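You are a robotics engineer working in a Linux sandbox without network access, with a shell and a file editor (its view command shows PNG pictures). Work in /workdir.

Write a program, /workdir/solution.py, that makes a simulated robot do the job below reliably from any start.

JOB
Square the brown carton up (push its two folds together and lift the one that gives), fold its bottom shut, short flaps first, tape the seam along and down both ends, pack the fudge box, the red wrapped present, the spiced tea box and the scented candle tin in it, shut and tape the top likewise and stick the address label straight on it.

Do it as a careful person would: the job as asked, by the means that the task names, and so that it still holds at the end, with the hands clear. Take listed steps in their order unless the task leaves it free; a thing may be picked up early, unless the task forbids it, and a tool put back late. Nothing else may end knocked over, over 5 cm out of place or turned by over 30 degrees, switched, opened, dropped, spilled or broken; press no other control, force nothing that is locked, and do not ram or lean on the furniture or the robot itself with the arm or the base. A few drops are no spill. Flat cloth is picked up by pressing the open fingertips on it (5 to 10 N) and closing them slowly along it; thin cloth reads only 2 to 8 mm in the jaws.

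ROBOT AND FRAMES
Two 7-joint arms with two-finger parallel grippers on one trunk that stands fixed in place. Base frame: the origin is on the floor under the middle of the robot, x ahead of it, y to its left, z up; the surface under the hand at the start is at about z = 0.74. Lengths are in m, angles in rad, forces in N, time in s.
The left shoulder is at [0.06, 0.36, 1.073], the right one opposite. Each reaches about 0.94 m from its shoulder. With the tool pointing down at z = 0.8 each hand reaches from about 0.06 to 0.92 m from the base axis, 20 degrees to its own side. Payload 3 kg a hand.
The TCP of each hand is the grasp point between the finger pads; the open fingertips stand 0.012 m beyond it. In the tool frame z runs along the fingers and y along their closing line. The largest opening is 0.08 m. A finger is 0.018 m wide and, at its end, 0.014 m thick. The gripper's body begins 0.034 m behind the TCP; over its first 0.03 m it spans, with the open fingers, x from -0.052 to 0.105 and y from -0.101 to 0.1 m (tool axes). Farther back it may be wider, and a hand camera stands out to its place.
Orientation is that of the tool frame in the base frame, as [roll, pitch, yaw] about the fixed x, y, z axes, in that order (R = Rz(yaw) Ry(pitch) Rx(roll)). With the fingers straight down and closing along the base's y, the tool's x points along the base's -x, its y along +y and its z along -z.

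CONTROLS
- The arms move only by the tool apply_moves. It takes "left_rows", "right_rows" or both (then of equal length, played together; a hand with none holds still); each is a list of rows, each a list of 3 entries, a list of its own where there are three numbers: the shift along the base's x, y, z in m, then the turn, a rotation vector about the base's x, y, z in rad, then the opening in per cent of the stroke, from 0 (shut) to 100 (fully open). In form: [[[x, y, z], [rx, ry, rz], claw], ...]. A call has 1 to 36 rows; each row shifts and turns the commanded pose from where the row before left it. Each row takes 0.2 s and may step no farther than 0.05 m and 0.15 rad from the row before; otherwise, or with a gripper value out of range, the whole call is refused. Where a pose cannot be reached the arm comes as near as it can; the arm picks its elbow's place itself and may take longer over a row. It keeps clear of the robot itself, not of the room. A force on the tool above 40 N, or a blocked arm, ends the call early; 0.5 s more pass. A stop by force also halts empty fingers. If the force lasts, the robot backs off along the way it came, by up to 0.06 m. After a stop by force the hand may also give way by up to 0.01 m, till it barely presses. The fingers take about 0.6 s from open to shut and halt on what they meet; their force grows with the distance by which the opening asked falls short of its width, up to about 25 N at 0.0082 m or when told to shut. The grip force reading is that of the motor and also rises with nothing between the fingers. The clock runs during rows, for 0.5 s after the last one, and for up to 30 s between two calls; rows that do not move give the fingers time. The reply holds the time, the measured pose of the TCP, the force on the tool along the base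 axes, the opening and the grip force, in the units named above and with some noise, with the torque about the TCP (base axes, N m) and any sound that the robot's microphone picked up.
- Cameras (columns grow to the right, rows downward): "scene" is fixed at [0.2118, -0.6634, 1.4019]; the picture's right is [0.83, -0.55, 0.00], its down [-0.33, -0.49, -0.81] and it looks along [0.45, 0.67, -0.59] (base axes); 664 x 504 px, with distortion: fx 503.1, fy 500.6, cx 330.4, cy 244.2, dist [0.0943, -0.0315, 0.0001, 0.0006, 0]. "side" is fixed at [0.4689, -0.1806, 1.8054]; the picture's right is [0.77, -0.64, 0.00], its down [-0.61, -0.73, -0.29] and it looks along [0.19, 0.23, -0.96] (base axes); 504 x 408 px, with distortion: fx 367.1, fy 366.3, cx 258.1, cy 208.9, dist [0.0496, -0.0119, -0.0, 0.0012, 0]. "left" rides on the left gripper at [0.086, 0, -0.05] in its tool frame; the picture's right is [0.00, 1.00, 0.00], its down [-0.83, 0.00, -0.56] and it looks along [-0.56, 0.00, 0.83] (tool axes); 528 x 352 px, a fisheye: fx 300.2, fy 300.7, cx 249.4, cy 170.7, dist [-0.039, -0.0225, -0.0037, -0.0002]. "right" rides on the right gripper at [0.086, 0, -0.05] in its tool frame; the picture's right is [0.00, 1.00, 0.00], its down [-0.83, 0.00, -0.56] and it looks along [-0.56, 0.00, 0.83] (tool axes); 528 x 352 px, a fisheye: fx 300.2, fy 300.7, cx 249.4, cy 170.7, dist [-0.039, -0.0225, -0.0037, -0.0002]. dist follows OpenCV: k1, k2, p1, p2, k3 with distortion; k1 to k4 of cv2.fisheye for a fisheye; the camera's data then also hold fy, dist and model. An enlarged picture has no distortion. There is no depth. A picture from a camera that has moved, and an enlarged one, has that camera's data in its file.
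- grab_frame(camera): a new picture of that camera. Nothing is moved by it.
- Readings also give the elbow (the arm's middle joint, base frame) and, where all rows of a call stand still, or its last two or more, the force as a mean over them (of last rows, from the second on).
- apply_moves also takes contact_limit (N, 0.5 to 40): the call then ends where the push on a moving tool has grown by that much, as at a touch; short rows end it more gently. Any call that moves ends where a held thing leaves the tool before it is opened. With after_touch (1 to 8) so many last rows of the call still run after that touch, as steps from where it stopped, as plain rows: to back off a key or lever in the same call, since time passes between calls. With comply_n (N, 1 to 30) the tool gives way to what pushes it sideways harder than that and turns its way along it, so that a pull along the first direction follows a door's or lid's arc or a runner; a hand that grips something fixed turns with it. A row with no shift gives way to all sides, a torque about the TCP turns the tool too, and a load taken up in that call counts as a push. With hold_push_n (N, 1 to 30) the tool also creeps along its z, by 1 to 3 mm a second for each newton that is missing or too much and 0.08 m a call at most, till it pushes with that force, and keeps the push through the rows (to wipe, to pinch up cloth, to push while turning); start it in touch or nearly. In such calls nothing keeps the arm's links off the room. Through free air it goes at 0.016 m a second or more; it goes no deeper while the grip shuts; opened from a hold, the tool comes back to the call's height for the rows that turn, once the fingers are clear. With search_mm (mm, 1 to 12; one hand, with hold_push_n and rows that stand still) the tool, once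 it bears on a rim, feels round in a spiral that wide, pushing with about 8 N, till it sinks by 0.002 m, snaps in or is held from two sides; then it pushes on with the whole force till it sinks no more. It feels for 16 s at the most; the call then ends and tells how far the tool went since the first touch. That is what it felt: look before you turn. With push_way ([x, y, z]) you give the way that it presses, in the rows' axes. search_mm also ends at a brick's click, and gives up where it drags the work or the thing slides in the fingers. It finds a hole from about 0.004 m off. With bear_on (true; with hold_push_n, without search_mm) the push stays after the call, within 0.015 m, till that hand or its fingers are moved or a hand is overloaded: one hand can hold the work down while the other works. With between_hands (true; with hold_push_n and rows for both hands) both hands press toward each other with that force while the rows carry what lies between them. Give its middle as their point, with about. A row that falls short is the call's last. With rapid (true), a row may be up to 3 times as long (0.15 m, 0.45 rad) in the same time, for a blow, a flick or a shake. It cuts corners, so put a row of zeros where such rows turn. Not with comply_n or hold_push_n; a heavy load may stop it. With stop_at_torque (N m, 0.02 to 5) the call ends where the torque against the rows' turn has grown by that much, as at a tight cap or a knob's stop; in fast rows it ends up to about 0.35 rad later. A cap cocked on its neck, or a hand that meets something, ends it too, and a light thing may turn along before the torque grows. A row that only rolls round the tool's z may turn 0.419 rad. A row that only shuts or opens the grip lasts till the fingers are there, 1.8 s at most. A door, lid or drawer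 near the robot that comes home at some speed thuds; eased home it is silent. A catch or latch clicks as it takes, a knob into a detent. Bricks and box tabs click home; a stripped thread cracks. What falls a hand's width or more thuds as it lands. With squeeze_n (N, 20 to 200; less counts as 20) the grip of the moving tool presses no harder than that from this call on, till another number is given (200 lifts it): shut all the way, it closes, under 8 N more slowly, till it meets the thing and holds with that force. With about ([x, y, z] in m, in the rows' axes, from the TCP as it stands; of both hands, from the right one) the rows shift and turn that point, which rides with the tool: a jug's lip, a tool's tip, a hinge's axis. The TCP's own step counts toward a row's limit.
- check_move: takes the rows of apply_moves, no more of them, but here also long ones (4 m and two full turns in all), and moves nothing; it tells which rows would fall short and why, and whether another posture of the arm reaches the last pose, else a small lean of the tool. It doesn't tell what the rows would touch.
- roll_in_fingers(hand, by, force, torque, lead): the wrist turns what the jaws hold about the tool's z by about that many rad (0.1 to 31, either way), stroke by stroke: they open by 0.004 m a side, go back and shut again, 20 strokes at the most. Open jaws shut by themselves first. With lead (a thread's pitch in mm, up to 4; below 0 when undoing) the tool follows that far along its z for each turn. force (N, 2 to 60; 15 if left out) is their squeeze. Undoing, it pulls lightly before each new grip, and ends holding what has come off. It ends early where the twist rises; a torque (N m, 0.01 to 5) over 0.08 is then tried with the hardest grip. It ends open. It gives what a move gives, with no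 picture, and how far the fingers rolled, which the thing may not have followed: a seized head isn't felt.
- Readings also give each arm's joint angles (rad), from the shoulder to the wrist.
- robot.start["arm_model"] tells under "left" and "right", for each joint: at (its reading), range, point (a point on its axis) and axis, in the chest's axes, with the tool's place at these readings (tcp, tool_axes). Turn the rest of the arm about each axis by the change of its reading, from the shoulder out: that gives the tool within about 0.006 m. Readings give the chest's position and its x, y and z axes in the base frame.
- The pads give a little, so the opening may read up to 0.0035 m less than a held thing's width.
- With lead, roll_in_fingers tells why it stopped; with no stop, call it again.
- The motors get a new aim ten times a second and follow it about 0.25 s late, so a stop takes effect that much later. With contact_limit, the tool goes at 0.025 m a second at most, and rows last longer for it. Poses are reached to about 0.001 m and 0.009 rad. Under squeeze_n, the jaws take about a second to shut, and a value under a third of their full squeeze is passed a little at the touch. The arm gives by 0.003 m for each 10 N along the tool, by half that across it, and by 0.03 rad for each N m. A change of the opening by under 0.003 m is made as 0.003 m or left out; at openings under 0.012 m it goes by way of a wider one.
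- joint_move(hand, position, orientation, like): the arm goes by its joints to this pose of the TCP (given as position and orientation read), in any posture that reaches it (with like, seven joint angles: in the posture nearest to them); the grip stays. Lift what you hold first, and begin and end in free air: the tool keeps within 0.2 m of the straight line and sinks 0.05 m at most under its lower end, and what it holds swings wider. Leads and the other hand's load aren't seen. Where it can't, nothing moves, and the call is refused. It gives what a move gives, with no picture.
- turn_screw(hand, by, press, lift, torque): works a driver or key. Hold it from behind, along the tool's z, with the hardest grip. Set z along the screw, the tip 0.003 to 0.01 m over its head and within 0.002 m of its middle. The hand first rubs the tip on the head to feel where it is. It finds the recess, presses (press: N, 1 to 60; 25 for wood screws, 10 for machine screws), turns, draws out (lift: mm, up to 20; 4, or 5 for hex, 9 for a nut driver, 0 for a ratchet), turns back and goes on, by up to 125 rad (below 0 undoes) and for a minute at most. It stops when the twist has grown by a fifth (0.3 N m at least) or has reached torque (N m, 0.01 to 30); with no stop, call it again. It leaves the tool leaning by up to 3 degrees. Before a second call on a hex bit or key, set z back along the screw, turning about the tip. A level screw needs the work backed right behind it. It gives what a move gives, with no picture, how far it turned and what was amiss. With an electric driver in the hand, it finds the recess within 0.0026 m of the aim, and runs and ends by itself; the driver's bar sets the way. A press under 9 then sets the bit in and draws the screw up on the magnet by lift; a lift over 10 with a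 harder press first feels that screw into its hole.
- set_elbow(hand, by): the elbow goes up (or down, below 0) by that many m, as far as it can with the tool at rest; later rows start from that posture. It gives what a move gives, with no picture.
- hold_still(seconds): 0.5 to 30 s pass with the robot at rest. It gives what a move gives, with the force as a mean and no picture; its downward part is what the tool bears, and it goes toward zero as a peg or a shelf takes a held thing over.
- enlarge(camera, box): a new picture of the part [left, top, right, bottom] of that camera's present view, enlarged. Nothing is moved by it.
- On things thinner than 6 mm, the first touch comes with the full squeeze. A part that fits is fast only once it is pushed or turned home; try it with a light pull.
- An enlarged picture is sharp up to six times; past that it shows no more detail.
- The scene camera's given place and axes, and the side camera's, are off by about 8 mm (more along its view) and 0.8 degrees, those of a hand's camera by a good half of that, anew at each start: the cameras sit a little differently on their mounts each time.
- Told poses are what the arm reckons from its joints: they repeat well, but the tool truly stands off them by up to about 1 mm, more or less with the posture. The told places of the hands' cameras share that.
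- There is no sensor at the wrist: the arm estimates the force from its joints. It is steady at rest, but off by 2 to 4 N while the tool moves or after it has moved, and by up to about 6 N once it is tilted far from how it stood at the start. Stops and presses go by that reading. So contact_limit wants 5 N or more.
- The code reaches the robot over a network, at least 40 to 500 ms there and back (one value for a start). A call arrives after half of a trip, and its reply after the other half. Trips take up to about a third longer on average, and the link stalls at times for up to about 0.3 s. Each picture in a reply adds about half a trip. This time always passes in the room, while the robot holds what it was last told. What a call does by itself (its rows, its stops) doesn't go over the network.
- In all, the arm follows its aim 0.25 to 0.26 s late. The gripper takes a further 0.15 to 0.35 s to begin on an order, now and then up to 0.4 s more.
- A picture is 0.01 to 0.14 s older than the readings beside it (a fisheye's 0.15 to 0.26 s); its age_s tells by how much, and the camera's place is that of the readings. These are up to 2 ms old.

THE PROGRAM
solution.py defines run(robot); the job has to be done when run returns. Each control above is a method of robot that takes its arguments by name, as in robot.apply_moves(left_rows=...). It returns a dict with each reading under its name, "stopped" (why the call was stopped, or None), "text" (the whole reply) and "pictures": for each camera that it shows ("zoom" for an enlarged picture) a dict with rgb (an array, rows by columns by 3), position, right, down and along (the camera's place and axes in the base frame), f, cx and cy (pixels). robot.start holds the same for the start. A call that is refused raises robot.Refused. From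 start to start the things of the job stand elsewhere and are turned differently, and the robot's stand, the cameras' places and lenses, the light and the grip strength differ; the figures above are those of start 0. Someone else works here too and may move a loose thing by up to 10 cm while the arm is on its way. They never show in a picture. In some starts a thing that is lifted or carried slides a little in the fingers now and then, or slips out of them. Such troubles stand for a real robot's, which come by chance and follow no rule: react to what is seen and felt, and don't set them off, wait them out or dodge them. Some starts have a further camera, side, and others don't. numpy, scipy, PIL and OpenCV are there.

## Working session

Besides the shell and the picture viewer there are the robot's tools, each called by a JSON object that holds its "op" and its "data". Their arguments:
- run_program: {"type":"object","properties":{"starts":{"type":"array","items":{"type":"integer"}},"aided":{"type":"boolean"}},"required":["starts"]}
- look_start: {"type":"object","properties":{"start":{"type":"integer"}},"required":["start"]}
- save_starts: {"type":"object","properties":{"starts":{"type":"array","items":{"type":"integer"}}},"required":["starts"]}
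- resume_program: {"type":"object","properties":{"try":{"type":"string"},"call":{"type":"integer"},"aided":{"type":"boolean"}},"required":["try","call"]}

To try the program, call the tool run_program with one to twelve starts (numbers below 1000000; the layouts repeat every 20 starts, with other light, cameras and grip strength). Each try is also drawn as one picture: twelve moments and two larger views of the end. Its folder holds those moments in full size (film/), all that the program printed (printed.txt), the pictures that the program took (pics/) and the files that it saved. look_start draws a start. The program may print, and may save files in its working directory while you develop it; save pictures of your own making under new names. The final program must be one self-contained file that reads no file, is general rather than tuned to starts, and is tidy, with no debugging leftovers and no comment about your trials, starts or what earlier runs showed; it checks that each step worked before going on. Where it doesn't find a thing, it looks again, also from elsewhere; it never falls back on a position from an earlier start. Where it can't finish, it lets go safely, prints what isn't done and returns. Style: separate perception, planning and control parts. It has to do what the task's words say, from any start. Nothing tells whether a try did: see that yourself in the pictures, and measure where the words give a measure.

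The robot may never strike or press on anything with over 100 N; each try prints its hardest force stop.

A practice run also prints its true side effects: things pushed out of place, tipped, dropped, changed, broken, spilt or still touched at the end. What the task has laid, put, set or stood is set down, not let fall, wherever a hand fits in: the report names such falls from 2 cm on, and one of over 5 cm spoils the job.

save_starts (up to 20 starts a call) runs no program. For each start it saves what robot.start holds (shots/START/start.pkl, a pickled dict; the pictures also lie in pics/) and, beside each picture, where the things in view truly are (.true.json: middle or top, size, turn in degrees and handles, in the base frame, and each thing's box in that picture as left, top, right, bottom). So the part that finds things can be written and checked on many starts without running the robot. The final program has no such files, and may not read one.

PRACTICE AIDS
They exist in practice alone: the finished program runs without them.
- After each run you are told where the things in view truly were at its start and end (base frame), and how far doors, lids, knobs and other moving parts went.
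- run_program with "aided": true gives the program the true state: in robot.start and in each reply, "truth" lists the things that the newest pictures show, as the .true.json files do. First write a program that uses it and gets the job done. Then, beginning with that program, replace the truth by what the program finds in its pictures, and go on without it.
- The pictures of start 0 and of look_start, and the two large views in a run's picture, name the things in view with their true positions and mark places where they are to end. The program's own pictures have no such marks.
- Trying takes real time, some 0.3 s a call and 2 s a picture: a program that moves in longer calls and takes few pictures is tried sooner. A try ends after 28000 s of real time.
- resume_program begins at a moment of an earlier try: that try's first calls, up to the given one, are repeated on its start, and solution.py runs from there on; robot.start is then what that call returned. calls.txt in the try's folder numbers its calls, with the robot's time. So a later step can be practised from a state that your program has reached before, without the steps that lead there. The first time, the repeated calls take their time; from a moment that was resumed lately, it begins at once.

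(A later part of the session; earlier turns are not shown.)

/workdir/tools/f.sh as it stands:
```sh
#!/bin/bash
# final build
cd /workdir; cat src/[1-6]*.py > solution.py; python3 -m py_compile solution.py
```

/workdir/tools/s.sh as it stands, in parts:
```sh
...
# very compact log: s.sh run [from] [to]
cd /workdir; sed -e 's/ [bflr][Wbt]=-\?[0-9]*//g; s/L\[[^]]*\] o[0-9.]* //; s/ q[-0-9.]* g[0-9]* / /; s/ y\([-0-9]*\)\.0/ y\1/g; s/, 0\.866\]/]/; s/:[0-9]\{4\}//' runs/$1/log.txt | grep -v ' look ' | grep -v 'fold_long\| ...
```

```bash
cd /workdir && sed -e 's/ [bflr][Wbt]=-\?[0-9]*//g; s/L\[[^]]*\] o[0-9.]* //; s/ q[-0-9.]* g[0-9]* / /' runs/125_start114/log.txt | grep 'tip_gun\|PRINT\|EXC\|!!\|SEE carton' | cut -c1-170
```

```text
SEE carton 2 ['e0.95 c0.90'] [ 0.5293 -0.0553  0.9165] y-10.4 s-0.2 [85, 87, 39, 37] err [-0.2  0.2  0. ] 0.2 0.4
128 t293 tip_gun_over:1499 R[0, 0, 0] o79.5 | C[0.544, 0.02, 0.866] y170.0 t90 gun[0.923, -0.151, 0.821] y-175.0 t90
129 t295 tip_gun_over:1500 R[-1, 1, 0] o79.5 | C[0.538, 0.024, 0.866] y169.0 t90 gun[0.923, -0.151, 0.821] y-175.0 t90
130 t296 tip_gun_over:1501 R[-2, 1, 0] o54.0 | C[0.538, 0.024, 0.866] y169.0 t90 gun[0.923, -0.153, 0.821] y-174.0 t90
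131 t304 tip_gun_over:1503 R[0, -1, -5] o54.0 | C[0.538, 0.024, 0.866] y169.0 t90 gun[0.63, -0.369, 0.83] y15.0 t90
132 t306 tip_gun_over:1503 R[1, 0, -5] o54.0 | C[0.538, 0.024, 0.866] y169.0 t90 gun[0.621, -0.349, 0.795] y15.0 t90
133 t310 tip_gun_over:1504 R[-1, 0, -5] o54.0 | C[0.538, 0.024, 0.866] y169.0 t90 gun[0.628, -0.379, 0.793] y2.0 t54
134 t311 tip_gun_over:1506 R[-1, 0, -2] o79.9 | C[0.538, 0.024, 0.866] y169.0 t90 gun[0.628, -0.386, 0.791] y0.0 t46
135 t314 tip_gun_over:1507 R[-2, 2, -2] o79.9 | C[0.538, 0.024, 0.866] y169.0 t90 gun[0.643, -0.448, 0.769] y-2.0 t0
PRINT Fault: the tape gun does not lie in its place
SEE carton 2 ['e0.95 c0.96'] [ 0.5233 -0.0508  0.9165] y-11.1 s0.1 [85, 87, 39, 37] err [0.8 0.2 0. ] 0.2 0.6
SEE carton 2 ['e0.93 c0.91'] [ 0.6178 -0.085   0.9165] y-11.8 s-0.2 [82, 86, 38, 36] err [0.3 0.  0. ] -0.2 -0.1
SEE carton 1 ['e0.93 c0.97', 'e0.75 c1.00'] [ 0.6206 -0.0728  0.9165] y-10.1 s0.3 [90, 90, 90, 89] err [ 0.6 -0.8  0. ] -0.1 0.4
SEE carton 2 ['e0.74 c0.97', 'e0.97 c0.91'] [ 0.6197 -0.0731  0.9165] y-9.8 s0.5 [90, 90, 90, 90] err [-0.3 -0.1  0. ] -0.0 0.7
PRINT taped
```

```bash
cd /workdir && tools/f.sh && cp solution.py old/final_126.py && cp -r src src_v8 && grep -c "truth\|Spy\|pickle\|open(" solution.py; python3 -m pyflakes solution.py 2>&1 | head; awk 'length>135' solution.py | wc -l; diff old/final_122.py solution.py | grep '^>'
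```

```text
0
python3.13: No module named pyflakes
1
> PROPPED_GUN = Edged(1, -27, 0.818)         # nose down, with its handle resting on something
> EDGED_GUNS = [Edged(1, 22.5, 0.789), Edged(-1, 8, 0.781), PROPPED_GUN]
> def way_home(start, goal, turn, most=360):
>     A gun whose ends would sweep over the carton and the tray is first taken to the free table between them,
>     where it stays if it has to turn by more than `most`."""
>     def leg(a, b, turned):
>         return [(a + t * (b - a), turned) for t in (0.25, 0.5, 0.75, 1)]
> 
>         return [(start + t * (goal - start), max(turn, -most) * t * t) for t in np.linspace(0, 1, 9)]
>     corner, free = np.array([start[0], min(start[1], goal[1] + 0.04), start[2]]), goal + [-0.08, 0.02, 0]
>     way = [(start, 0)] + leg(start, corner, 0) + leg(corner, free, 0)
>     way += [(free, turned) for turned in np.linspace(0, min(turn, most), 6)[1:]]
>     return way + leg(free, goal, turn) * int(turn <= most)
>     for point, turned in way_home(start - short * unit(out), goal, wrap(home.yaw - gun.yaw), 110):
>     """A gun that stands on its edge is taken by the roll, carried home and tipped over onto its plate.
> 
>     A propped gun is first drawn off its prop, and its handle stays raised on the way."""
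>     side, propped = gun.lie.side, gun.lie == PROPPED_GUN
>     def hold(place, tipped=0, lift=0.0, handle_up=50 * propped):
>         Q, P = rot(place.u, side * tipped), rot(place.v, handle_up)
>         return Pose(rim + Q @ (0.025 * side * place.v + 0.054 * Z + 0.036 * P @ Z),
>                     Q @ P @ tool_axes(sin(20) * place.u - cos(20) * Z, -place.u))
>     start, stand = Place(gun.at(-0.009 * propped), gun.yaw), Place(home.at(0, 0.065 * side), home.yaw + 8 * side)
>     off_prop = propped * (0.035 * gun.u + (home.p - gun.p) * [0, 0.35, 0])
>     way = way_home(start.p + off_prop, home.p, stand.yaw - wrap(gun.yaw, about=45))
>     places = [start] * propped + [Place(point, gun.yaw + turned) for point, turned in way] + [stand]
>     carrying = [hold(place, lift=0.012) for place in places] + [hold(stand, 0, 0.012, 0)] * propped
>     return hold(start), carrying, [hold(stand, tipped, 0.001, 0) for tipped in range(0, 37, 6)]
```

{"op": "run_program", "data": {"starts": [126,127,128,129,130,131,132,133,134,135,136,137]}}

```text
start 126: the program ran to its end; ended at 775 s after 315 calls; force stops 0; side effects: none; picture: runs/126_start126/film.png
truly, at the start (base frame, m): brown carton middle [0.644, -0.047, 0.742], turned -76.0 degrees; fudge box middle [0.637, 0.201, 0.761], turned -9.0 degrees; brown carton inside top [0.601, -0.058, 0.818], turned -76.0 degrees; red wrapped present middle [0.55, 0.305, 0.763], turned -7.0 degrees; spiced tea box middle [0.649, 0.292, 0.765], turned -4.0 degrees; scented candle tin middle [0.54, 0.212, 0.764], turned -97.0 degrees; address label middle [0.765, 0.223, 0.815], turned -107.0 degrees; brown carton back bottom flap middle [0.593, -0.214, 0.751], turned to 0.0 degrees (shut 90.0, open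 0.0); brown carton back wall middle [0.679, -0.193, 0.751], turned to 178.0 degrees (shut 90.0, open 0.0); brown carton right bottom flap middle [0.605, -0.247, 0.744], turned to -0.0 degrees (shut 90.0, open 0.0); brown carton right wall middle [0.687, -0.227, 0.744], turned to 2.0 degrees (shut 90.0, open 0.0); brown carton front bottom flap middle [0.558, -0.068, 0.742], turned to 0.0 degrees (shut 90.0, open 0.0); brown carton back top flap middle [0.766, -0.172, 0.751], turned to 0.0 degrees (shut 90.0, open 0.0); brown carton left bottom flap middle [0.553, -0.033, 0.748], turned to 0.0 degrees (shut 90.0, open 0.0); brown carton left wall middle [0.636, -0.013, 0.748], turned to 2.0 degrees (shut 90.0, open 0.0); brown carton right top flap middle [0.77, -0.207, 0.744], turned to -0.0 degrees (shut 90.0, open 0.0)
truly, at the end (base frame, m): brown carton middle [0.602, -0.006, 0.792], turned -9.0 degrees; fudge box middle [0.658, -0.097, 0.762], turned -100.0 degrees; brown carton inside top [0.59, -0.082, 0.748], turned -9.0 degrees; red wrapped present middle [0.528, -0.073, 0.764], turned -98.0 degrees; spiced tea box middle [0.589, -0.104, 0.762], turned -99.0 degrees; scented candle tin middle [0.6, -0.038, 0.762], turned 164.0 degrees; address label middle [0.601, -0.048, 0.845], turned -99.0 degrees; plywood mat middle [0.595, 0.252, 0.743], turned -97.0 degrees; red tape gun middle [0.651, -0.413, 0.769], turned 7.0 degrees; brown carton back top flap middle [0.59, -0.121, 0.843], turned to 90.2 degrees (shut 90.0, open 0.0); brown carton back wall middle [0.583, -0.159, 0.792], turned to 92.5 degrees (shut 90.0, open 0.0); sponge middle [0.28, 0.588, 0.876]; brown carton left top flap middle [0.52, -0.069, 0.839], turned to 90.0 degrees (shut 90.0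, open 0.0); brown carton right top flap middle [0.665, -0.096, 0.839], turned to 90.0 degrees (shut 90.0, open 0.0); label feeder middle [0.789, 0.216, 0.777], turned -107.0 degrees; brown carton front top flap middle [0.596, -0.044, 0.843], turned to 90.3 degrees (shut 90.0, open 0.0)
truly, parts that move: brown carton back bottom flap turns from 90 (shut) to 0 (open) degrees: 0 at the start, -62.1 to 90.3 on the way, 90 at the end; brown carton back wall turns from 90 (shut) to 0 (open) degrees: 178 at the start, 45 to 178 on the way, 92.5 at the end; brown carton right bottom flap turns from 90 (shut) to 0 (open) degrees: -0 at the start, -0 to 123.6 on the way, 89.7 at the end; brown carton right wall turns from 90 (shut) to 0 (open) degrees: 2 at the start, 2 to 135 on the way, 87.5 at the end; brown carton front bottom flap turns from 90 (shut) to 0 (open) degrees: 0 at the start, -79.3 to 90.3 on the way, 90 at the end; brown carton back top flap turns from 90 (shut) to 0 (open) degrees: 0 at the start, -62.1 to 90.3 on the way, 90.2 at the end; brown carton left bottom flap turns from 90 (shut) to 0 (open) degrees: 0 at the start, 0 to 124.1 on the way, 89.7 at the end; brown carton left wall turns from 90 (shut) to 0 (open) degrees: 2 at the start, 2 to 135 on the way, 87.5 at the end
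The carton is packed, taped and labelled.

start 127: the program ran to its end; ended at 780 s after 330 calls; force stops 0; side effects: none; picture: runs/126_start127/film.png
truly, at the start (base frame, m): brown carton middle [0.673, -0.056, 0.742], turned -60.0 degrees; fudge box middle [0.624, 0.205, 0.761], turned 0.0 degrees; brown carton inside top [0.634, -0.079, 0.818], turned -60.0 degrees; red wrapped present middle [0.523, 0.296, 0.763], turned 2.0 degrees; spiced tea box middle [0.623, 0.297, 0.765], turned 5.0 degrees; scented candle tin middle [0.526, 0.202, 0.764], turned -88.0 degrees; address label middle [0.752, 0.214, 0.815], turned -68.0 degrees; brown carton back bottom flap middle [0.671, -0.231, 0.751], turned to 0.0 degrees (shut 90.0, open 0.0); brown carton right bottom flap middle [0.692, -0.259, 0.744], turned to -0.0 degrees (shut 90.0, open 0.0); brown carton back wall middle [0.748, -0.186, 0.751], turned to 178.0 degrees (shut 90.0, open 0.0); red tape gun middle [0.649, -0.42, 0.769], turned 10.0 degrees; brown carton right wall middle [0.766, -0.217, 0.744], turned to 2.0 degrees (shut 90.0, open 0.0); plywood mat middle [0.575, 0.249, 0.743], turned -88.0 degrees; brown carton front bottom flap middle [0.596, -0.101, 0.742], turned to 0.0 degrees (shut 90.0, open 0.0); brown carton left bottom flap middle [0.581, -0.069, 0.748], turned to 0.0 degrees (shut 90.0, open 0.0); brown carton back top flap middle [0.825, -0.141, 0.751], turned to 0.0 degrees (shut 90.0, open 0.0)
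truly, at the end (base frame, m): brown carton middle [0.606, -0.006, 0.792], turned -11.0 degrees; fudge box middle [0.662, -0.097, 0.762], turned -101.0 degrees; brown carton inside top [0.591, -0.082, 0.748], turned -11.0 degrees; red wrapped present middle [0.53, -0.072, 0.764], turned -101.0 degrees; spiced tea box middle [0.591, -0.103, 0.762], turned -101.0 degrees; scented candle tin middle [0.604, -0.038, 0.762], turned 171.0 degrees; address label middle [0.604, -0.049, 0.845], turned -101.0 degrees; plywood mat middle [0.575, 0.249, 0.743], turned -88.0 degrees; red tape gun middle [0.649, -0.419, 0.769], turned 10.0 degrees; brown carton back top flap middle [0.59, -0.121, 0.843], turned to 90.2 degrees (shut 90.0, open 0.0); brown carton back wall middle [0.583, -0.158, 0.792], turned to 92.5 degrees (shut 90.0, open 0.0); sponge middle [0.28, 0.588, 0.876]; brown carton left top flap middle [0.522, -0.067, 0.839], turned to 90.0 degrees (shut 90.0, open 0.0); brown carton right top flap middle [0.667, -0.097, 0.839], turned to 90.0 degrees (shut 90.0, open 0.0); label feeder middle [0.776, 0.223, 0.777], turned -68.0 degrees; brown carton front top flap middle [0.598, -0.044, 0.843], turned to 90.3 degrees (shut 90.0, open 0.0)
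truly, parts that move: brown carton back bottom flap turns from 90 (shut) to 0 (open) degrees: 0 at the start, -62.3 to 90.3 on the way, 90 at the end; brown carton right bottom flap turns from 90 (shut) to 0 (open) degrees: -0 at the start, -0 to 122.1 on the way, 89.7 at the end; brown carton back wall turns from 90 (shut) to 0 (open) degrees: 178 at the start, 45 to 178 on the way, 92.5 at the end; brown carton right wall turns from 90 (shut) to 0 (open) degrees: 2 at the start, 2 to 135 on the way, 87.5 at the end; brown carton front bottom flap turns from 90 (shut) to 0 (open) degrees: 0 at the start, -78.5 to 90.3 on the way, 90 at the end; brown carton left bottom flap turns from 90 (shut) to 0 (open) degrees: 0 at the start, 0 to 123.1 on the way, 89.7 at the end; brown carton back top flap turns from 90 (shut) to 0 (open) degrees: 0 at the start, -62.5 to 90.3 on the way, 90.2 at the end; brown carton left wall turns from 90 (shut) to 0 (open) degrees: 2 at the start, 2 to 135 on the way, 87.5 at the end
The carton is packed, taped and labelled.

start 128: the program ran to its end; ended at 981 s after 414 calls; force stops 0; side effects: none; picture: runs/126_start128/film.png
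truly, at the start (base frame, m): brown carton middle [0.659, -0.052, 0.742], turned -84.0 degrees; fudge box middle [0.627, 0.199, 0.761], turned -2.0 degrees; brown carton inside top [0.614, -0.057, 0.818], turned -84.0 degrees; red wrapped present middle [0.529, 0.293, 0.763], turned 0.0 degrees; spiced tea box middle [0.629, 0.291, 0.765], turned 3.0 degrees; scented candle tin middle [0.529, 0.199, 0.764], turned -90.0 degrees; address label middle [0.772, 0.226, 0.815], turned -72.0 degrees; plywood mat middle [0.579, 0.245, 0.743], turned -90.0 degrees; brown carton back wall middle [0.675, -0.201, 0.751], turned to 178.0 degrees (shut 90.0, open 0.0); brown carton back bottom flap middle [0.587, -0.21, 0.751], turned to 0.0 degrees (shut 90.0, open 0.0); brown carton right wall middle [0.679, -0.236, 0.744], turned to 2.0 degrees (shut 90.0, open 0.0); brown carton right bottom flap middle [0.595, -0.245, 0.744], turned to -0.0 degrees (shut 90.0, open 0.0); brown carton back top flap middle [0.764, -0.191, 0.751], turned to 0.0 degrees (shut 90.0, open 0.0); brown carton front bottom flap middle [0.57, -0.061, 0.742], turned to 0.0 degrees (shut 90.0, open 0.0); brown carton left wall middle [0.655, -0.017, 0.748], turned to 2.0 degrees (shut 90.0, open 0.0); brown carton right top flap middle [0.764, -0.226, 0.744], turned to -0.0 degrees (shut 90.0, open 0.0)
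truly, at the end (base frame, m): brown carton middle [0.541, 0.021, 0.792], turned -10.0 degrees; fudge box middle [0.596, -0.07, 0.762], turned -100.0 degrees; brown carton inside top [0.528, -0.054, 0.748], turned -10.0 degrees; spiced tea box middle [0.527, -0.078, 0.762], turned -100.0 degrees; scented candle tin middle [0.538, -0.01, 0.762], turned 170.0 degrees; address label middle [0.772, 0.226, 0.815], turned -72.0 degrees; plywood mat middle [0.579, 0.245, 0.743], turned -90.0 degrees; brown carton back top flap middle [0.525, -0.108, 0.873], turned to 38.4 degrees (shut 90.0, open 0.0); brown carton front top flap middle [0.537, -0.002, 0.873], turned to 38.7 degrees (shut 90.0, open 0.0); brown carton back wall middle [0.521, -0.131, 0.792], turned to 92.6 degrees (shut 90.0, open 0.0); sponge middle [0.28, 0.588, 0.876]; brown carton right top flap middle [0.604, -0.069, 0.84], turned to 88.4 degrees (shut 90.0, open 0.0); brown carton left top flap middle [0.459, -0.041, 0.84], turned to 88.4 degrees (shut 90.0, open 0.0); label feeder middle [0.796, 0.234, 0.777], turned -72.0 degrees
truly, parts that move: brown carton back wall turns from 90 (shut) to 0 (open) degrees: 178 at the start, 45.5 to 178 on the way, 92.6 at the end; brown carton back bottom flap turns from 90 (shut) to 0 (open) degrees: 0 at the start, -62 to 90.3 on the way, 90 at the end; brown carton right wall turns from 90 (shut) to 0 (open) degrees: 2 at the start, 2 to 134.5 on the way, 87.4 at the end; brown carton right bottom flap turns from 90 (shut) to 0 (open) degrees: -0 at the start, -0 to 123 on the way, 89.7 at the end; brown carton back top flap turns from 90 (shut) to 0 (open) degrees: 0 at the start, -62.8 to 90.3 on the way, 38.4 at the end; brown carton front bottom flap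 turns from 90 (shut) to 0 (open) degrees: 0 at the start, -78.9 to 90.3 on the way, 90 at the end; brown carton left wall turns from 90 (shut) to 0 (open) degrees: 2 at the start, 2 to 134.5 on the way, 87.4 at the end; brown carton right top flap turns from 90 (shut) to 0 (open) degrees: -0 at the start, -66.9 to 122.4 on the way, 88.4 at the end
Trouble: stopped in row 9 (right hand): the held thing left the tool; the commanded pose is now the measured one
Fault: the flaps did not stay shut
Trouble: a pose was out of reach
Fault: the tape gun does not lie in its place
Trouble: a pose was out of reach
Fault: the tape gun does not lie in its place
Trouble: a pose was out of reach
Fault: the tape gun does not lie in its place
Trouble: a pose was out of reach
Fault: the tape gun does not lie in its place
Trouble: a pose was out of reach
Fault: the tape gun does not lie in its place
Trouble: a pose was out of reach
Fault: the tape gun does not lie in its place
Trouble: a pose was out of reach
Fault: the tape gun does not lie in its place
Stopped: the tape gun does not lie in its place.
Not done: shut and tape the top, stick the label on, put the tape gun back.

start 129: the program ran to its end; ended at 899 s after 403 calls; force stops 0; side effects: none; picture: runs/126_start129/film.png
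truly, at the start (base frame, m): brown carton middle [0.624, -0.055, 0.742], turned -90.0 degrees; fudge box middle [0.627, 0.199, 0.761], turned -2.0 degrees; brown carton inside top [0.579, -0.055, 0.818], turned -90.0 degrees; red wrapped present middle [0.529, 0.293, 0.763], turned 0.0 degrees; spiced tea box middle [0.629, 0.291, 0.765], turned 3.0 degrees; scented candle tin middle [0.529, 0.199, 0.764], turned -90.0 degrees; address label middle [0.753, 0.21, 0.815], turned -90.0 degrees; brown carton back wall middle [0.624, -0.205, 0.751], turned to 178.0 degrees (shut 90.0, open 0.0); brown carton back bottom flap middle [0.535, -0.205, 0.751], turned to 0.0 degrees (shut 90.0, open 0.0); brown carton right wall middle [0.624, -0.24, 0.744], turned to 2.0 degrees (shut 90.0, open 0.0); brown carton right bottom flap middle [0.539, -0.24, 0.744], turned to -0.0 degrees (shut 90.0, open 0.0); brown carton front bottom flap middle [0.535, -0.055, 0.742], turned to 0.0 degrees (shut 90.0, open 0.0); brown carton left wall middle [0.624, -0.02, 0.748], turned to 2.0 degrees (shut 90.0, open 0.0); brown carton back top flap middle [0.713, -0.205, 0.751], turned to 0.0 degrees (shut 90.0, open 0.0); brown carton left bottom flap middle [0.539, -0.02, 0.748], turned to 0.0 degrees (shut 90.0, open 0.0); brown carton right top flap middle [0.709, -0.24, 0.744], turned to -0.0 degrees (shut 90.0, open 0.0)
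truly, at the end (base frame, m): brown carton middle [0.601, 0.002, 0.792], turned -9.0 degrees; fudge box middle [0.656, -0.054, 0.762], turned -93.0 degrees; brown carton inside top [0.589, -0.074, 0.748], turned -9.0 degrees; red wrapped present middle [0.528, -0.067, 0.764], turned -99.0 degrees; spiced tea box middle [0.591, -0.097, 0.763], turned -99.0 degrees; scented candle tin middle [0.6, -0.03, 0.762], turned 172.0 degrees; address label middle [0.6, -0.039, 0.845], turned -99.0 degrees; plywood mat middle [0.579, 0.245, 0.743], turned -90.0 degrees; red tape gun middle [0.653, -0.419, 0.769], turned 9.0 degrees; brown carton back top flap middle [0.59, -0.113, 0.843], turned to 90.2 degrees (shut 90.0, open 0.0); brown carton back wall middle [0.584, -0.151, 0.792], turned to 92.6 degrees (shut 90.0, open 0.0); sponge middle [0.28, 0.588, 0.876]; brown carton left top flap middle [0.52, -0.062, 0.839], turned to 90.0 degrees (shut 90.0, open 0.0); label feeder middle [0.779, 0.21, 0.777], turned -90.0 degrees; brown carton right top flap middle [0.665, -0.087, 0.839], turned to 90.0 degrees (shut 90.0, open 0.0); brown carton front top flap middle [0.595, -0.036, 0.843], turned to 90.3 degrees (shut 90.0, open 0.0)
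truly, parts that move: brown carton back wall turns from 90 (shut) to 0 (open) degrees: 178 at the start, 45 to 178 on the way, 92.6 at the end; brown carton back bottom flap turns from 90 (shut) to 0 (open) degrees: 0 at the start, -62.6 to 90.3 on the way, 90 at the end; brown carton right wall turns from 90 (shut) to 0 (open) degrees: 2 at the start, 2 to 135 on the way, 87.4 at the end; brown carton right bottom flap turns from 90 (shut) to 0 (open) degrees: -0 at the start, -0 to 122.5 on the way, 89.7 at the end; brown carton front bottom flap turns from 90 (shut) to 0 (open) degrees: 0 at the start, -78.9 to 90.3 on the way, 90 at the end; brown carton left wall turns from 90 (shut) to 0 (open) degrees: 2 at the start, 2 to 135 on the way, 87.4 at the end; brown carton back top flap turns from 90 (shut) to 0 (open) degrees: 0 at the start, -63.2 to 90.3 on the way, 90.2 at the end; brown carton left bottom flap turns from 90 (shut) to 0 (open) degrees: 0 at the start, 0 to 123.3 on the way, 89.7 at the end
Trouble: the carton has slid out of reach
Fault: the flaps did not stay shut
Trouble: stopped in row 19 (right hand): the held thing left the tool; the commanded pose is now the measured one
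Fault: the tape gun does not lie in its place
Fault: the tape gun does not lie in its place
The carton is packed, taped and labelled.

start 130: the program ran to its end; ended at 782 s after 320 calls; force stops 0; side effects: none; picture: runs/126_start130/film.png
truly, at the start (base frame, m): brown carton middle [0.649, -0.072, 0.742], turned -71.0 degrees; fudge box middle [0.621, 0.202, 0.761], turned -4.0 degrees; brown carton inside top [0.607, -0.087, 0.818], turned -71.0 degrees; red wrapped present middle [0.526, 0.299, 0.763], turned -2.0 degrees; spiced tea box middle [0.625, 0.294, 0.765], turned 1.0 degrees; scented candle tin middle [0.523, 0.205, 0.764], turned -92.0 degrees; address label middle [0.767, 0.231, 0.815], turned -88.0 degrees; plywood mat middle [0.574, 0.25, 0.743], turned -92.0 degrees; brown carton left bottom flap middle [0.557, -0.067, 0.748], turned to 0.0 degrees (shut 90.0, open 0.0); brown carton front bottom flap middle [0.565, -0.101, 0.742], turned to 0.0 degrees (shut 90.0, open 0.0); brown carton back bottom flap middle [0.614, -0.243, 0.751], turned to 0.0 degrees (shut 90.0, open 0.0); brown carton left wall middle [0.638, -0.039, 0.748], turned to 2.0 degrees (shut 90.0, open 0.0); brown carton back wall middle [0.698, -0.214, 0.751], turned to 178.0 degrees (shut 90.0, open 0.0); brown carton right bottom flap middle [0.629, -0.275, 0.744], turned to -0.0 degrees (shut 90.0, open 0.0); brown carton left top flap middle [0.718, -0.011, 0.748], turned to 0.0 degrees (shut 90.0, open 0.0); brown carton front top flap middle [0.733, -0.043, 0.742], turned to 0.0 degrees (shut 90.0, open 0.0)
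truly, at the end (base frame, m): brown carton middle [0.606, -0.01, 0.792], turned -11.0 degrees; fudge box middle [0.662, -0.101, 0.762], turned -101.0 degrees; brown carton inside top [0.591, -0.085, 0.748], turned -11.0 degrees; red wrapped present middle [0.529, -0.076, 0.764], turned -98.0 degrees; spiced tea box middle [0.59, -0.109, 0.762], turned -101.0 degrees; scented candle tin middle [0.601, -0.044, 0.762], turned 168.0 degrees; address label middle [0.603, -0.052, 0.845], turned -100.0 degrees; plywood mat middle [0.574, 0.25, 0.743], turned -92.0 degrees; red tape gun middle [0.652, -0.413, 0.769], turned 5.0 degrees; brown carton back top flap middle [0.59, -0.124, 0.843], turned to 90.2 degrees (shut 90.0, open 0.0); brown carton back wall middle [0.583, -0.162, 0.792], turned to 92.5 degrees (shut 90.0, open 0.0); sponge middle [0.28, 0.588, 0.876]; brown carton left top flap middle [0.522, -0.07, 0.839], turned to 90.0 degrees (shut 90.0, open 0.0); brown carton right top flap middle [0.667, -0.101, 0.839], turned to 90.0 degrees (shut 90.0, open 0.0); label feeder middle [0.792, 0.232, 0.777], turned -88.0 degrees; brown carton front top flap middle [0.599, -0.047, 0.843], turned to 90.3 degrees (shut 90.0, open 0.0)
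truly, parts that move: brown carton left bottom flap turns from 90 (shut) to 0 (open) degrees: 0 at the start, 0 to 125 on the way, 89.7 at the end; brown carton front bottom flap turns from 90 (shut) to 0 (open) degrees: 0 at the start, -78.3 to 90.3 on the way, 90 at the end; brown carton back bottom flap turns from 90 (shut) to 0 (open) degrees: 0 at the start, -62.9 to 90.3 on the way, 90 at the end; brown carton left wall turns from 90 (shut) to 0 (open) degrees: 2 at the start, 2 to 134.7 on the way, 87.5 at the end; brown carton back wall turns from 90 (shut) to 0 (open) degrees: 178 at the start, 45.3 to 178 on the way, 92.5 at the end; brown carton right bottom flap turns from 90 (shut) to 0 (open) degrees: -0 at the start, -0 to 121.9 on the way, 89.7 at the end; brown carton left top flap turns from 90 (shut) to 0 (open) degrees: 0 at the start, -66 to 123 on the way, 90 at the end; brown carton front top flap turns from 90 (shut) to 0 (open) degrees: 0 at the start, -79 to 90.3 on the way, 90.3 at the end
The carton is packed, taped and labelled.

start 131: the program ran to its end; ended at 717 s after 317 calls; force stops 0; side effects: none; picture: runs/126_start131/film.png
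truly, at the start (base frame, m): brown carton middle [0.631, -0.078, 0.742], turned -97.0 degrees; fudge box middle [0.629, 0.206, 0.761], turned -6.0 degrees; brown carton inside top [0.587, -0.072, 0.818], turned -97.0 degrees; red wrapped present middle [0.537, 0.306, 0.763], turned -4.0 degrees; spiced tea box middle [0.637, 0.297, 0.765], turned -1.0 degrees; scented candle tin middle [0.531, 0.212, 0.764], turned -94.0 degrees; address label middle [0.758, 0.224, 0.815], turned -108.0 degrees; brown carton left wall middle [0.636, -0.043, 0.748], turned to 2.0 degrees (shut 90.0, open 0.0); brown carton back wall middle [0.613, -0.226, 0.751], turned to 178.0 degrees (shut 90.0, open 0.0); brown carton front bottom flap middle [0.543, -0.067, 0.742], turned to 0.0 degrees (shut 90.0, open 0.0); brown carton left bottom flap middle [0.551, -0.032, 0.748], turned to 0.0 degrees (shut 90.0, open 0.0); brown carton back bottom flap middle [0.525, -0.215, 0.751], turned to 0.0 degrees (shut 90.0, open 0.0); brown carton front top flap middle [0.72, -0.088, 0.742], turned to 0.0 degrees (shut 90.0, open 0.0); brown carton left top flap middle [0.72, -0.053, 0.748], turned to 0.0 degrees (shut 90.0, open 0.0); plywood mat middle [0.584, 0.255, 0.743], turned -94.0 degrees; brown carton back top flap middle [0.701, -0.237, 0.751], turned to 0.0 degrees (shut 90.0, open 0.0)
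truly, at the end (base frame, m): brown carton middle [0.606, -0.011, 0.792], turned -11.0 degrees; fudge box middle [0.659, -0.103, 0.762], turned -103.0 degrees; brown carton inside top [0.591, -0.086, 0.748], turned -11.0 degrees; red wrapped present middle [0.529, -0.076, 0.764], turned -99.0 degrees; spiced tea box middle [0.591, -0.108, 0.762], turned -102.0 degrees; scented candle tin middle [0.603, -0.045, 0.762], turned 165.0 degrees; address label middle [0.599, -0.053, 0.845], turned -101.0 degrees; plywood mat middle [0.584, 0.255, 0.743], turned -94.0 degrees; red tape gun middle [0.654, -0.417, 0.769], turned 9.0 degrees; brown carton back top flap middle [0.589, -0.125, 0.843], turned to 90.2 degrees (shut 90.0, open 0.0); brown carton back wall middle [0.582, -0.163, 0.792], turned to 92.2 degrees (shut 90.0, open 0.0); sponge middle [0.28, 0.588, 0.876]; brown carton left top flap middle [0.522, -0.071, 0.839], turned to 90.0 degrees (shut 90.0, open 0.0); brown carton right top flap middle [0.666, -0.103, 0.839], turned to 90.0 degrees (shut 90.0, open 0.0); label feeder middle [0.782, 0.216, 0.777], turned -108.0 degrees; brown carton front top flap middle [0.599, -0.049, 0.843], turned to 90.3 degrees (shut 90.0, open 0.0)
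truly, parts that move: brown carton left wall turns from 90 (shut) to 0 (open) degrees: 2 at the start, 2 to 135 on the way, 87.8 at the end; brown carton back wall turns from 90 (shut) to 0 (open) degrees: 178 at the start, 45 to 178 on the way, 92.2 at the end; brown carton front bottom flap turns from 90 (shut) to 0 (open) degrees: 0 at the start, -77.7 to 90.3 on the way, 90 at the end; brown carton left bottom flap turns from 90 (shut) to 0 (open) degrees: 0 at the start, 0 to 124.9 on the way, 89.7 at the end; brown carton back bottom flap turns from 90 (shut) to 0 (open) degrees: 0 at the start, -63.3 to 90.3 on the way, 90 at the end; brown carton front top flap turns from 90 (shut) to 0 (open) degrees: 0 at the start, -79.2 to 90.3 on the way, 90.3 at the end; brown carton left top flap turns from 90 (shut) to 0 (open) degrees: 0 at the start, -65.9 to 124 on the way, 90 at the end; brown carton back top flap turns from 90 (shut) to 0 (open) degrees: 0 at the start, -63 to 90.3 on the way, 90.2 at the end
The carton is packed, taped and labelled.

start 132: the program ran to its end; ended at 842 s after 315 calls; force stops 0; side effects: none; picture: runs/126_start132/film.png
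truly, at the start (base frame, m): brown carton middle [0.66, -0.052, 0.742], turned -82.0 degrees; fudge box middle [0.635, 0.21, 0.761], turned 5.0 degrees; brown carton inside top [0.616, -0.058, 0.818], turned -82.0 degrees; red wrapped present middle [0.527, 0.292, 0.763], turned 7.0 degrees; spiced tea box middle [0.626, 0.301, 0.765], turned 10.0 degrees; scented candle tin middle [0.537, 0.199, 0.764], turned -83.0 degrees; address label middle [0.774, 0.197, 0.815], turned -74.0 degrees; plywood mat middle [0.582, 0.25, 0.743], turned -83.0 degrees; brown carton front bottom flap middle [0.572, -0.064, 0.742], turned to 0.0 degrees (shut 90.0, open 0.0); brown carton left bottom flap middle [0.571, -0.029, 0.748], turned to 0.0 degrees (shut 90.0, open 0.0); brown carton back bottom flap middle [0.592, -0.213, 0.751], turned to 0.0 degrees (shut 90.0, open 0.0); brown carton left wall middle [0.656, -0.018, 0.748], turned to 2.0 degrees (shut 90.0, open 0.0); brown carton right bottom flap middle [0.601, -0.247, 0.744], turned to -0.0 degrees (shut 90.0, open 0.0); brown carton back wall middle [0.68, -0.201, 0.751], turned to 178.0 degrees (shut 90.0, open 0.0); brown carton right wall middle [0.685, -0.236, 0.744], turned to 2.0 degrees (shut 90.0, open 0.0); label feeder middle [0.799, 0.204, 0.777], turned -74.0 degrees
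truly, at the end (base frame, m): brown carton middle [0.6, -0.006, 0.792], turned -10.0 degrees; fudge box middle [0.653, -0.096, 0.762], turned -99.0 degrees; red wrapped present middle [0.524, -0.073, 0.764], turned -98.0 degrees; spiced tea box middle [0.585, -0.106, 0.762], turned -100.0 degrees; scented candle tin middle [0.597, -0.04, 0.762], turned 177.0 degrees; address label middle [0.594, -0.046, 0.845], turned -100.0 degrees; plywood mat middle [0.582, 0.25, 0.743], turned -83.0 degrees; red tape gun middle [0.657, -0.402, 0.769], turned 13.0 degrees; brown carton back top flap middle [0.586, -0.121, 0.843], turned to 90.2 degrees (shut 90.0, open 0.0); brown carton back wall middle [0.58, -0.159, 0.792], turned to 92.2 degrees (shut 90.0, open 0.0); sponge middle [0.28, 0.588, 0.876]; brown carton left top flap middle [0.517, -0.069, 0.839], turned to 90.0 degrees (shut 90.0, open 0.0); brown carton right top flap middle [0.662, -0.096, 0.839], turned to 90.0 degrees (shut 90.0, open 0.0); brown carton front top flap middle [0.593, -0.044, 0.843], turned to 90.3 degrees (shut 90.0, open 0.0); brown carton left wall middle [0.479, -0.064, 0.792], turned to 87.8 degrees (shut 90.0, open 0.0); label feeder middle [0.799, 0.204, 0.777], turned -74.0 degrees
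truly, parts that move: brown carton front bottom flap turns from 90 (shut) to 0 (open) degrees: 0 at the start, -78.8 to 90.3 on the way, 90 at the end; brown carton left bottom flap turns from 90 (shut) to 0 (open) degrees: 0 at the start, 0 to 124.2 on the way, 89.7 at the end; brown carton back bottom flap turns from 90 (shut) to 0 (open) degrees: 0 at the start, -62.6 to 90.3 on the way, 90 at the end; brown carton left wall turns from 90 (shut) to 0 (open) degrees: 2 at the start, 2 to 135 on the way, 87.8 at the end; brown carton right bottom flap turns from 90 (shut) to 0 (open) degrees: -0 at the start, -0 to 122.8 on the way, 89.7 at the end; brown carton back wall turns from 90 (shut) to 0 (open) degrees: 178 at the start, 45 to 178 on the way, 92.2 at the end; brown carton right wall turns from 90 (shut) to 0 (open) degrees: 2 at the start, 2 to 135 on the way, 87.8 at the end; brown carton left top flap turns from 90 (shut) to 0 (open) degrees: 0 at the start, -68.2 to 126.1 on the way, 90 at the end
The carton is packed, taped and labelled.

start 133: the program ran to its end; ended at 784 s after 318 calls; force stops 0; side effects: none; picture: runs/126_start133/film.png
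truly, at the start (base frame, m): brown carton middle [0.658, -0.059, 0.742], turned -64.0 degrees; fudge box middle [0.627, 0.199, 0.761], turned -2.0 degrees; brown carton inside top [0.618, -0.079, 0.818], turned -64.0 degrees; red wrapped present middle [0.529, 0.293, 0.763], turned 0.0 degrees; spiced tea box middle [0.629, 0.291, 0.765], turned 3.0 degrees; scented candle tin middle [0.529, 0.199, 0.764], turned -90.0 degrees; address label middle [0.742, 0.214, 0.815], turned -82.0 degrees; brown carton back bottom flap middle [0.644, -0.233, 0.751], turned to 0.0 degrees (shut 90.0, open 0.0); brown carton right bottom flap middle [0.663, -0.262, 0.744], turned to -0.0 degrees (shut 90.0, open 0.0); plywood mat middle [0.579, 0.245, 0.743], turned -90.0 degrees; brown carton back wall middle [0.724, -0.193, 0.751], turned to 178.0 degrees (shut 90.0, open 0.0); brown carton front bottom flap middle [0.578, -0.098, 0.742], turned to 0.0 degrees (shut 90.0, open 0.0); brown carton right wall middle [0.74, -0.225, 0.744], turned to 2.0 degrees (shut 90.0, open 0.0); brown carton left bottom flap middle [0.566, -0.065, 0.748], turned to 0.0 degrees (shut 90.0, open 0.0); red tape gun middle [0.642, -0.413, 0.769], turned 8.0 degrees; brown carton left wall middle [0.642, -0.027, 0.748], turned to 2.0 degrees (shut 90.0, open 0.0)
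truly, at the end (base frame, m): brown carton middle [0.603, -0.012, 0.792], turned -10.0 degrees; fudge box middle [0.658, -0.094, 0.762], turned -103.0 degrees; brown carton inside top [0.589, -0.087, 0.748], turned -10.0 degrees; red wrapped present middle [0.526, -0.075, 0.764], turned -100.0 degrees; spiced tea box middle [0.588, -0.108, 0.762], turned -102.0 degrees; scented candle tin middle [0.601, -0.044, 0.762], turned 170.0 degrees; address label middle [0.599, -0.052, 0.845], turned -100.0 degrees; red tape gun middle [0.642, -0.413, 0.769], turned 8.0 degrees; plywood mat middle [0.579, 0.245, 0.743], turned -90.0 degrees; brown carton back top flap middle [0.589, -0.126, 0.843], turned to 90.2 degrees (shut 90.0, open 0.0); brown carton back wall middle [0.582, -0.164, 0.792], turned to 92.5 degrees (shut 90.0, open 0.0); sponge middle [0.28, 0.588, 0.876]; brown carton left top flap middle [0.52, -0.073, 0.839], turned to 90.0 degrees (shut 90.0, open 0.0); brown carton right top flap middle [0.665, -0.103, 0.839], turned to 90.0 degrees (shut 90.0, open 0.0); label feeder middle [0.767, 0.217, 0.777], turned -82.0 degrees; brown carton front top flap middle [0.597, -0.049, 0.843], turned to 90.3 degrees (shut 90.0, open 0.0)
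truly, parts that move: brown carton back bottom flap turns from 90 (shut) to 0 (open) degrees: 0 at the start, -62.7 to 90.3 on the way, 90 at the end; brown carton right bottom flap turns from 90 (shut) to 0 (open) degrees: -0 at the start, -0 to 123.5 on the way, 89.7 at the end; brown carton back wall turns from 90 (shut) to 0 (open) degrees: 178 at the start, 45 to 178 on the way, 92.5 at the end; brown carton front bottom flap turns from 90 (shut) to 0 (open) degrees: 0 at the start, -78.8 to 90.3 on the way, 90 at the end; brown carton right wall turns from 90 (shut) to 0 (open) degrees: 2 at the start, 2 to 135 on the way, 87.5 at the end; brown carton left bottom flap turns from 90 (shut) to 0 (open) degrees: 0 at the start, 0 to 123.9 on the way, 89.7 at the end; brown carton left wall turns from 90 (shut) to 0 (open) degrees: 2 at the start, 2 to 135 on the way, 87.5 at the end; brown carton left top flap turns from 90 (shut) to 0 (open) degrees: 0 at the start, -66.7 to 124.9 on the way, 90 at the end
The carton is packed, taped and labelled.

start 134: the program ran to its end; ended at 822 s after 321 calls; force stops 0; side effects: none; picture: runs/126_start134/film.png
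truly, at the start (base frame, m): brown carton middle [0.622, -0.09, 0.742], turned -118.0 degrees; fudge box middle [0.642, 0.206, 0.761], turned 5.0 degrees; brown carton inside top [0.583, -0.069, 0.818], turned -118.0 degrees; red wrapped present middle [0.533, 0.288, 0.763], turned 7.0 degrees; spiced tea box middle [0.632, 0.298, 0.765], turned 10.0 degrees; scented candle tin middle [0.544, 0.194, 0.764], turned -83.0 degrees; address label middle [0.753, 0.185, 0.815], turned -80.0 degrees; brown carton back bottom flap middle [0.474, -0.181, 0.751], turned to 0.0 degrees (shut 90.0, open 0.0); brown carton back wall middle [0.552, -0.222, 0.751], turned to 178.0 degrees (shut 90.0, open 0.0); brown carton right bottom flap middle [0.461, -0.214, 0.744], turned to -0.0 degrees (shut 90.0, open 0.0); brown carton right wall middle [0.536, -0.254, 0.744], turned to 2.0 degrees (shut 90.0, open 0.0); plywood mat middle [0.588, 0.246, 0.743], turned -83.0 degrees; brown carton back top flap middle [0.631, -0.264, 0.751], turned to 0.0 degrees (shut 90.0, open 0.0); brown carton front bottom flap middle [0.544, -0.048, 0.742], turned to 0.0 degrees (shut 90.0, open 0.0); brown carton right top flap middle [0.611, -0.293, 0.744], turned to -0.0 degrees (shut 90.0, open 0.0); brown carton left bottom flap middle [0.564, -0.019, 0.748], turned to 0.0 degrees (shut 90.0, open 0.0)
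truly, at the end (base frame, m): brown carton middle [0.602, -0.036, 0.792], turned -12.0 degrees; fudge box middle [0.658, -0.092, 0.762], turned -98.0 degrees; brown carton inside top [0.586, -0.111, 0.748], turned -12.0 degrees; red wrapped present middle [0.525, -0.099, 0.764], turned -104.0 degrees; spiced tea box middle [0.584, -0.133, 0.762], turned -103.0 degrees; scented candle tin middle [0.598, -0.069, 0.762], turned 175.0 degrees; address label middle [0.596, -0.078, 0.845], turned -102.0 degrees; red tape gun middle [0.628, -0.413, 0.769], turned 7.0 degrees; brown carton back top flap middle [0.583, -0.15, 0.843], turned to 90.2 degrees (shut 90.0, open 0.0); plywood mat middle [0.588, 0.246, 0.743], turned -83.0 degrees; brown carton back wall middle [0.575, -0.187, 0.792], turned to 92.5 degrees (shut 90.0, open 0.0); brown carton left top flap middle [0.517, -0.094, 0.839], turned to 90.0 degrees (shut 90.0, open 0.0); brown carton right top flap middle [0.66, -0.129, 0.839], turned to 90.0 degrees (shut 90.0, open 0.0); sponge middle [0.28, 0.588, 0.876]; brown carton front top flap middle [0.594, -0.073, 0.843], turned to 90.3 degrees (shut 90.0, open 0.0); brown carton left wall middle [0.479, -0.088, 0.792], turned to 87.5 degrees (shut 90.0, open 0.0)
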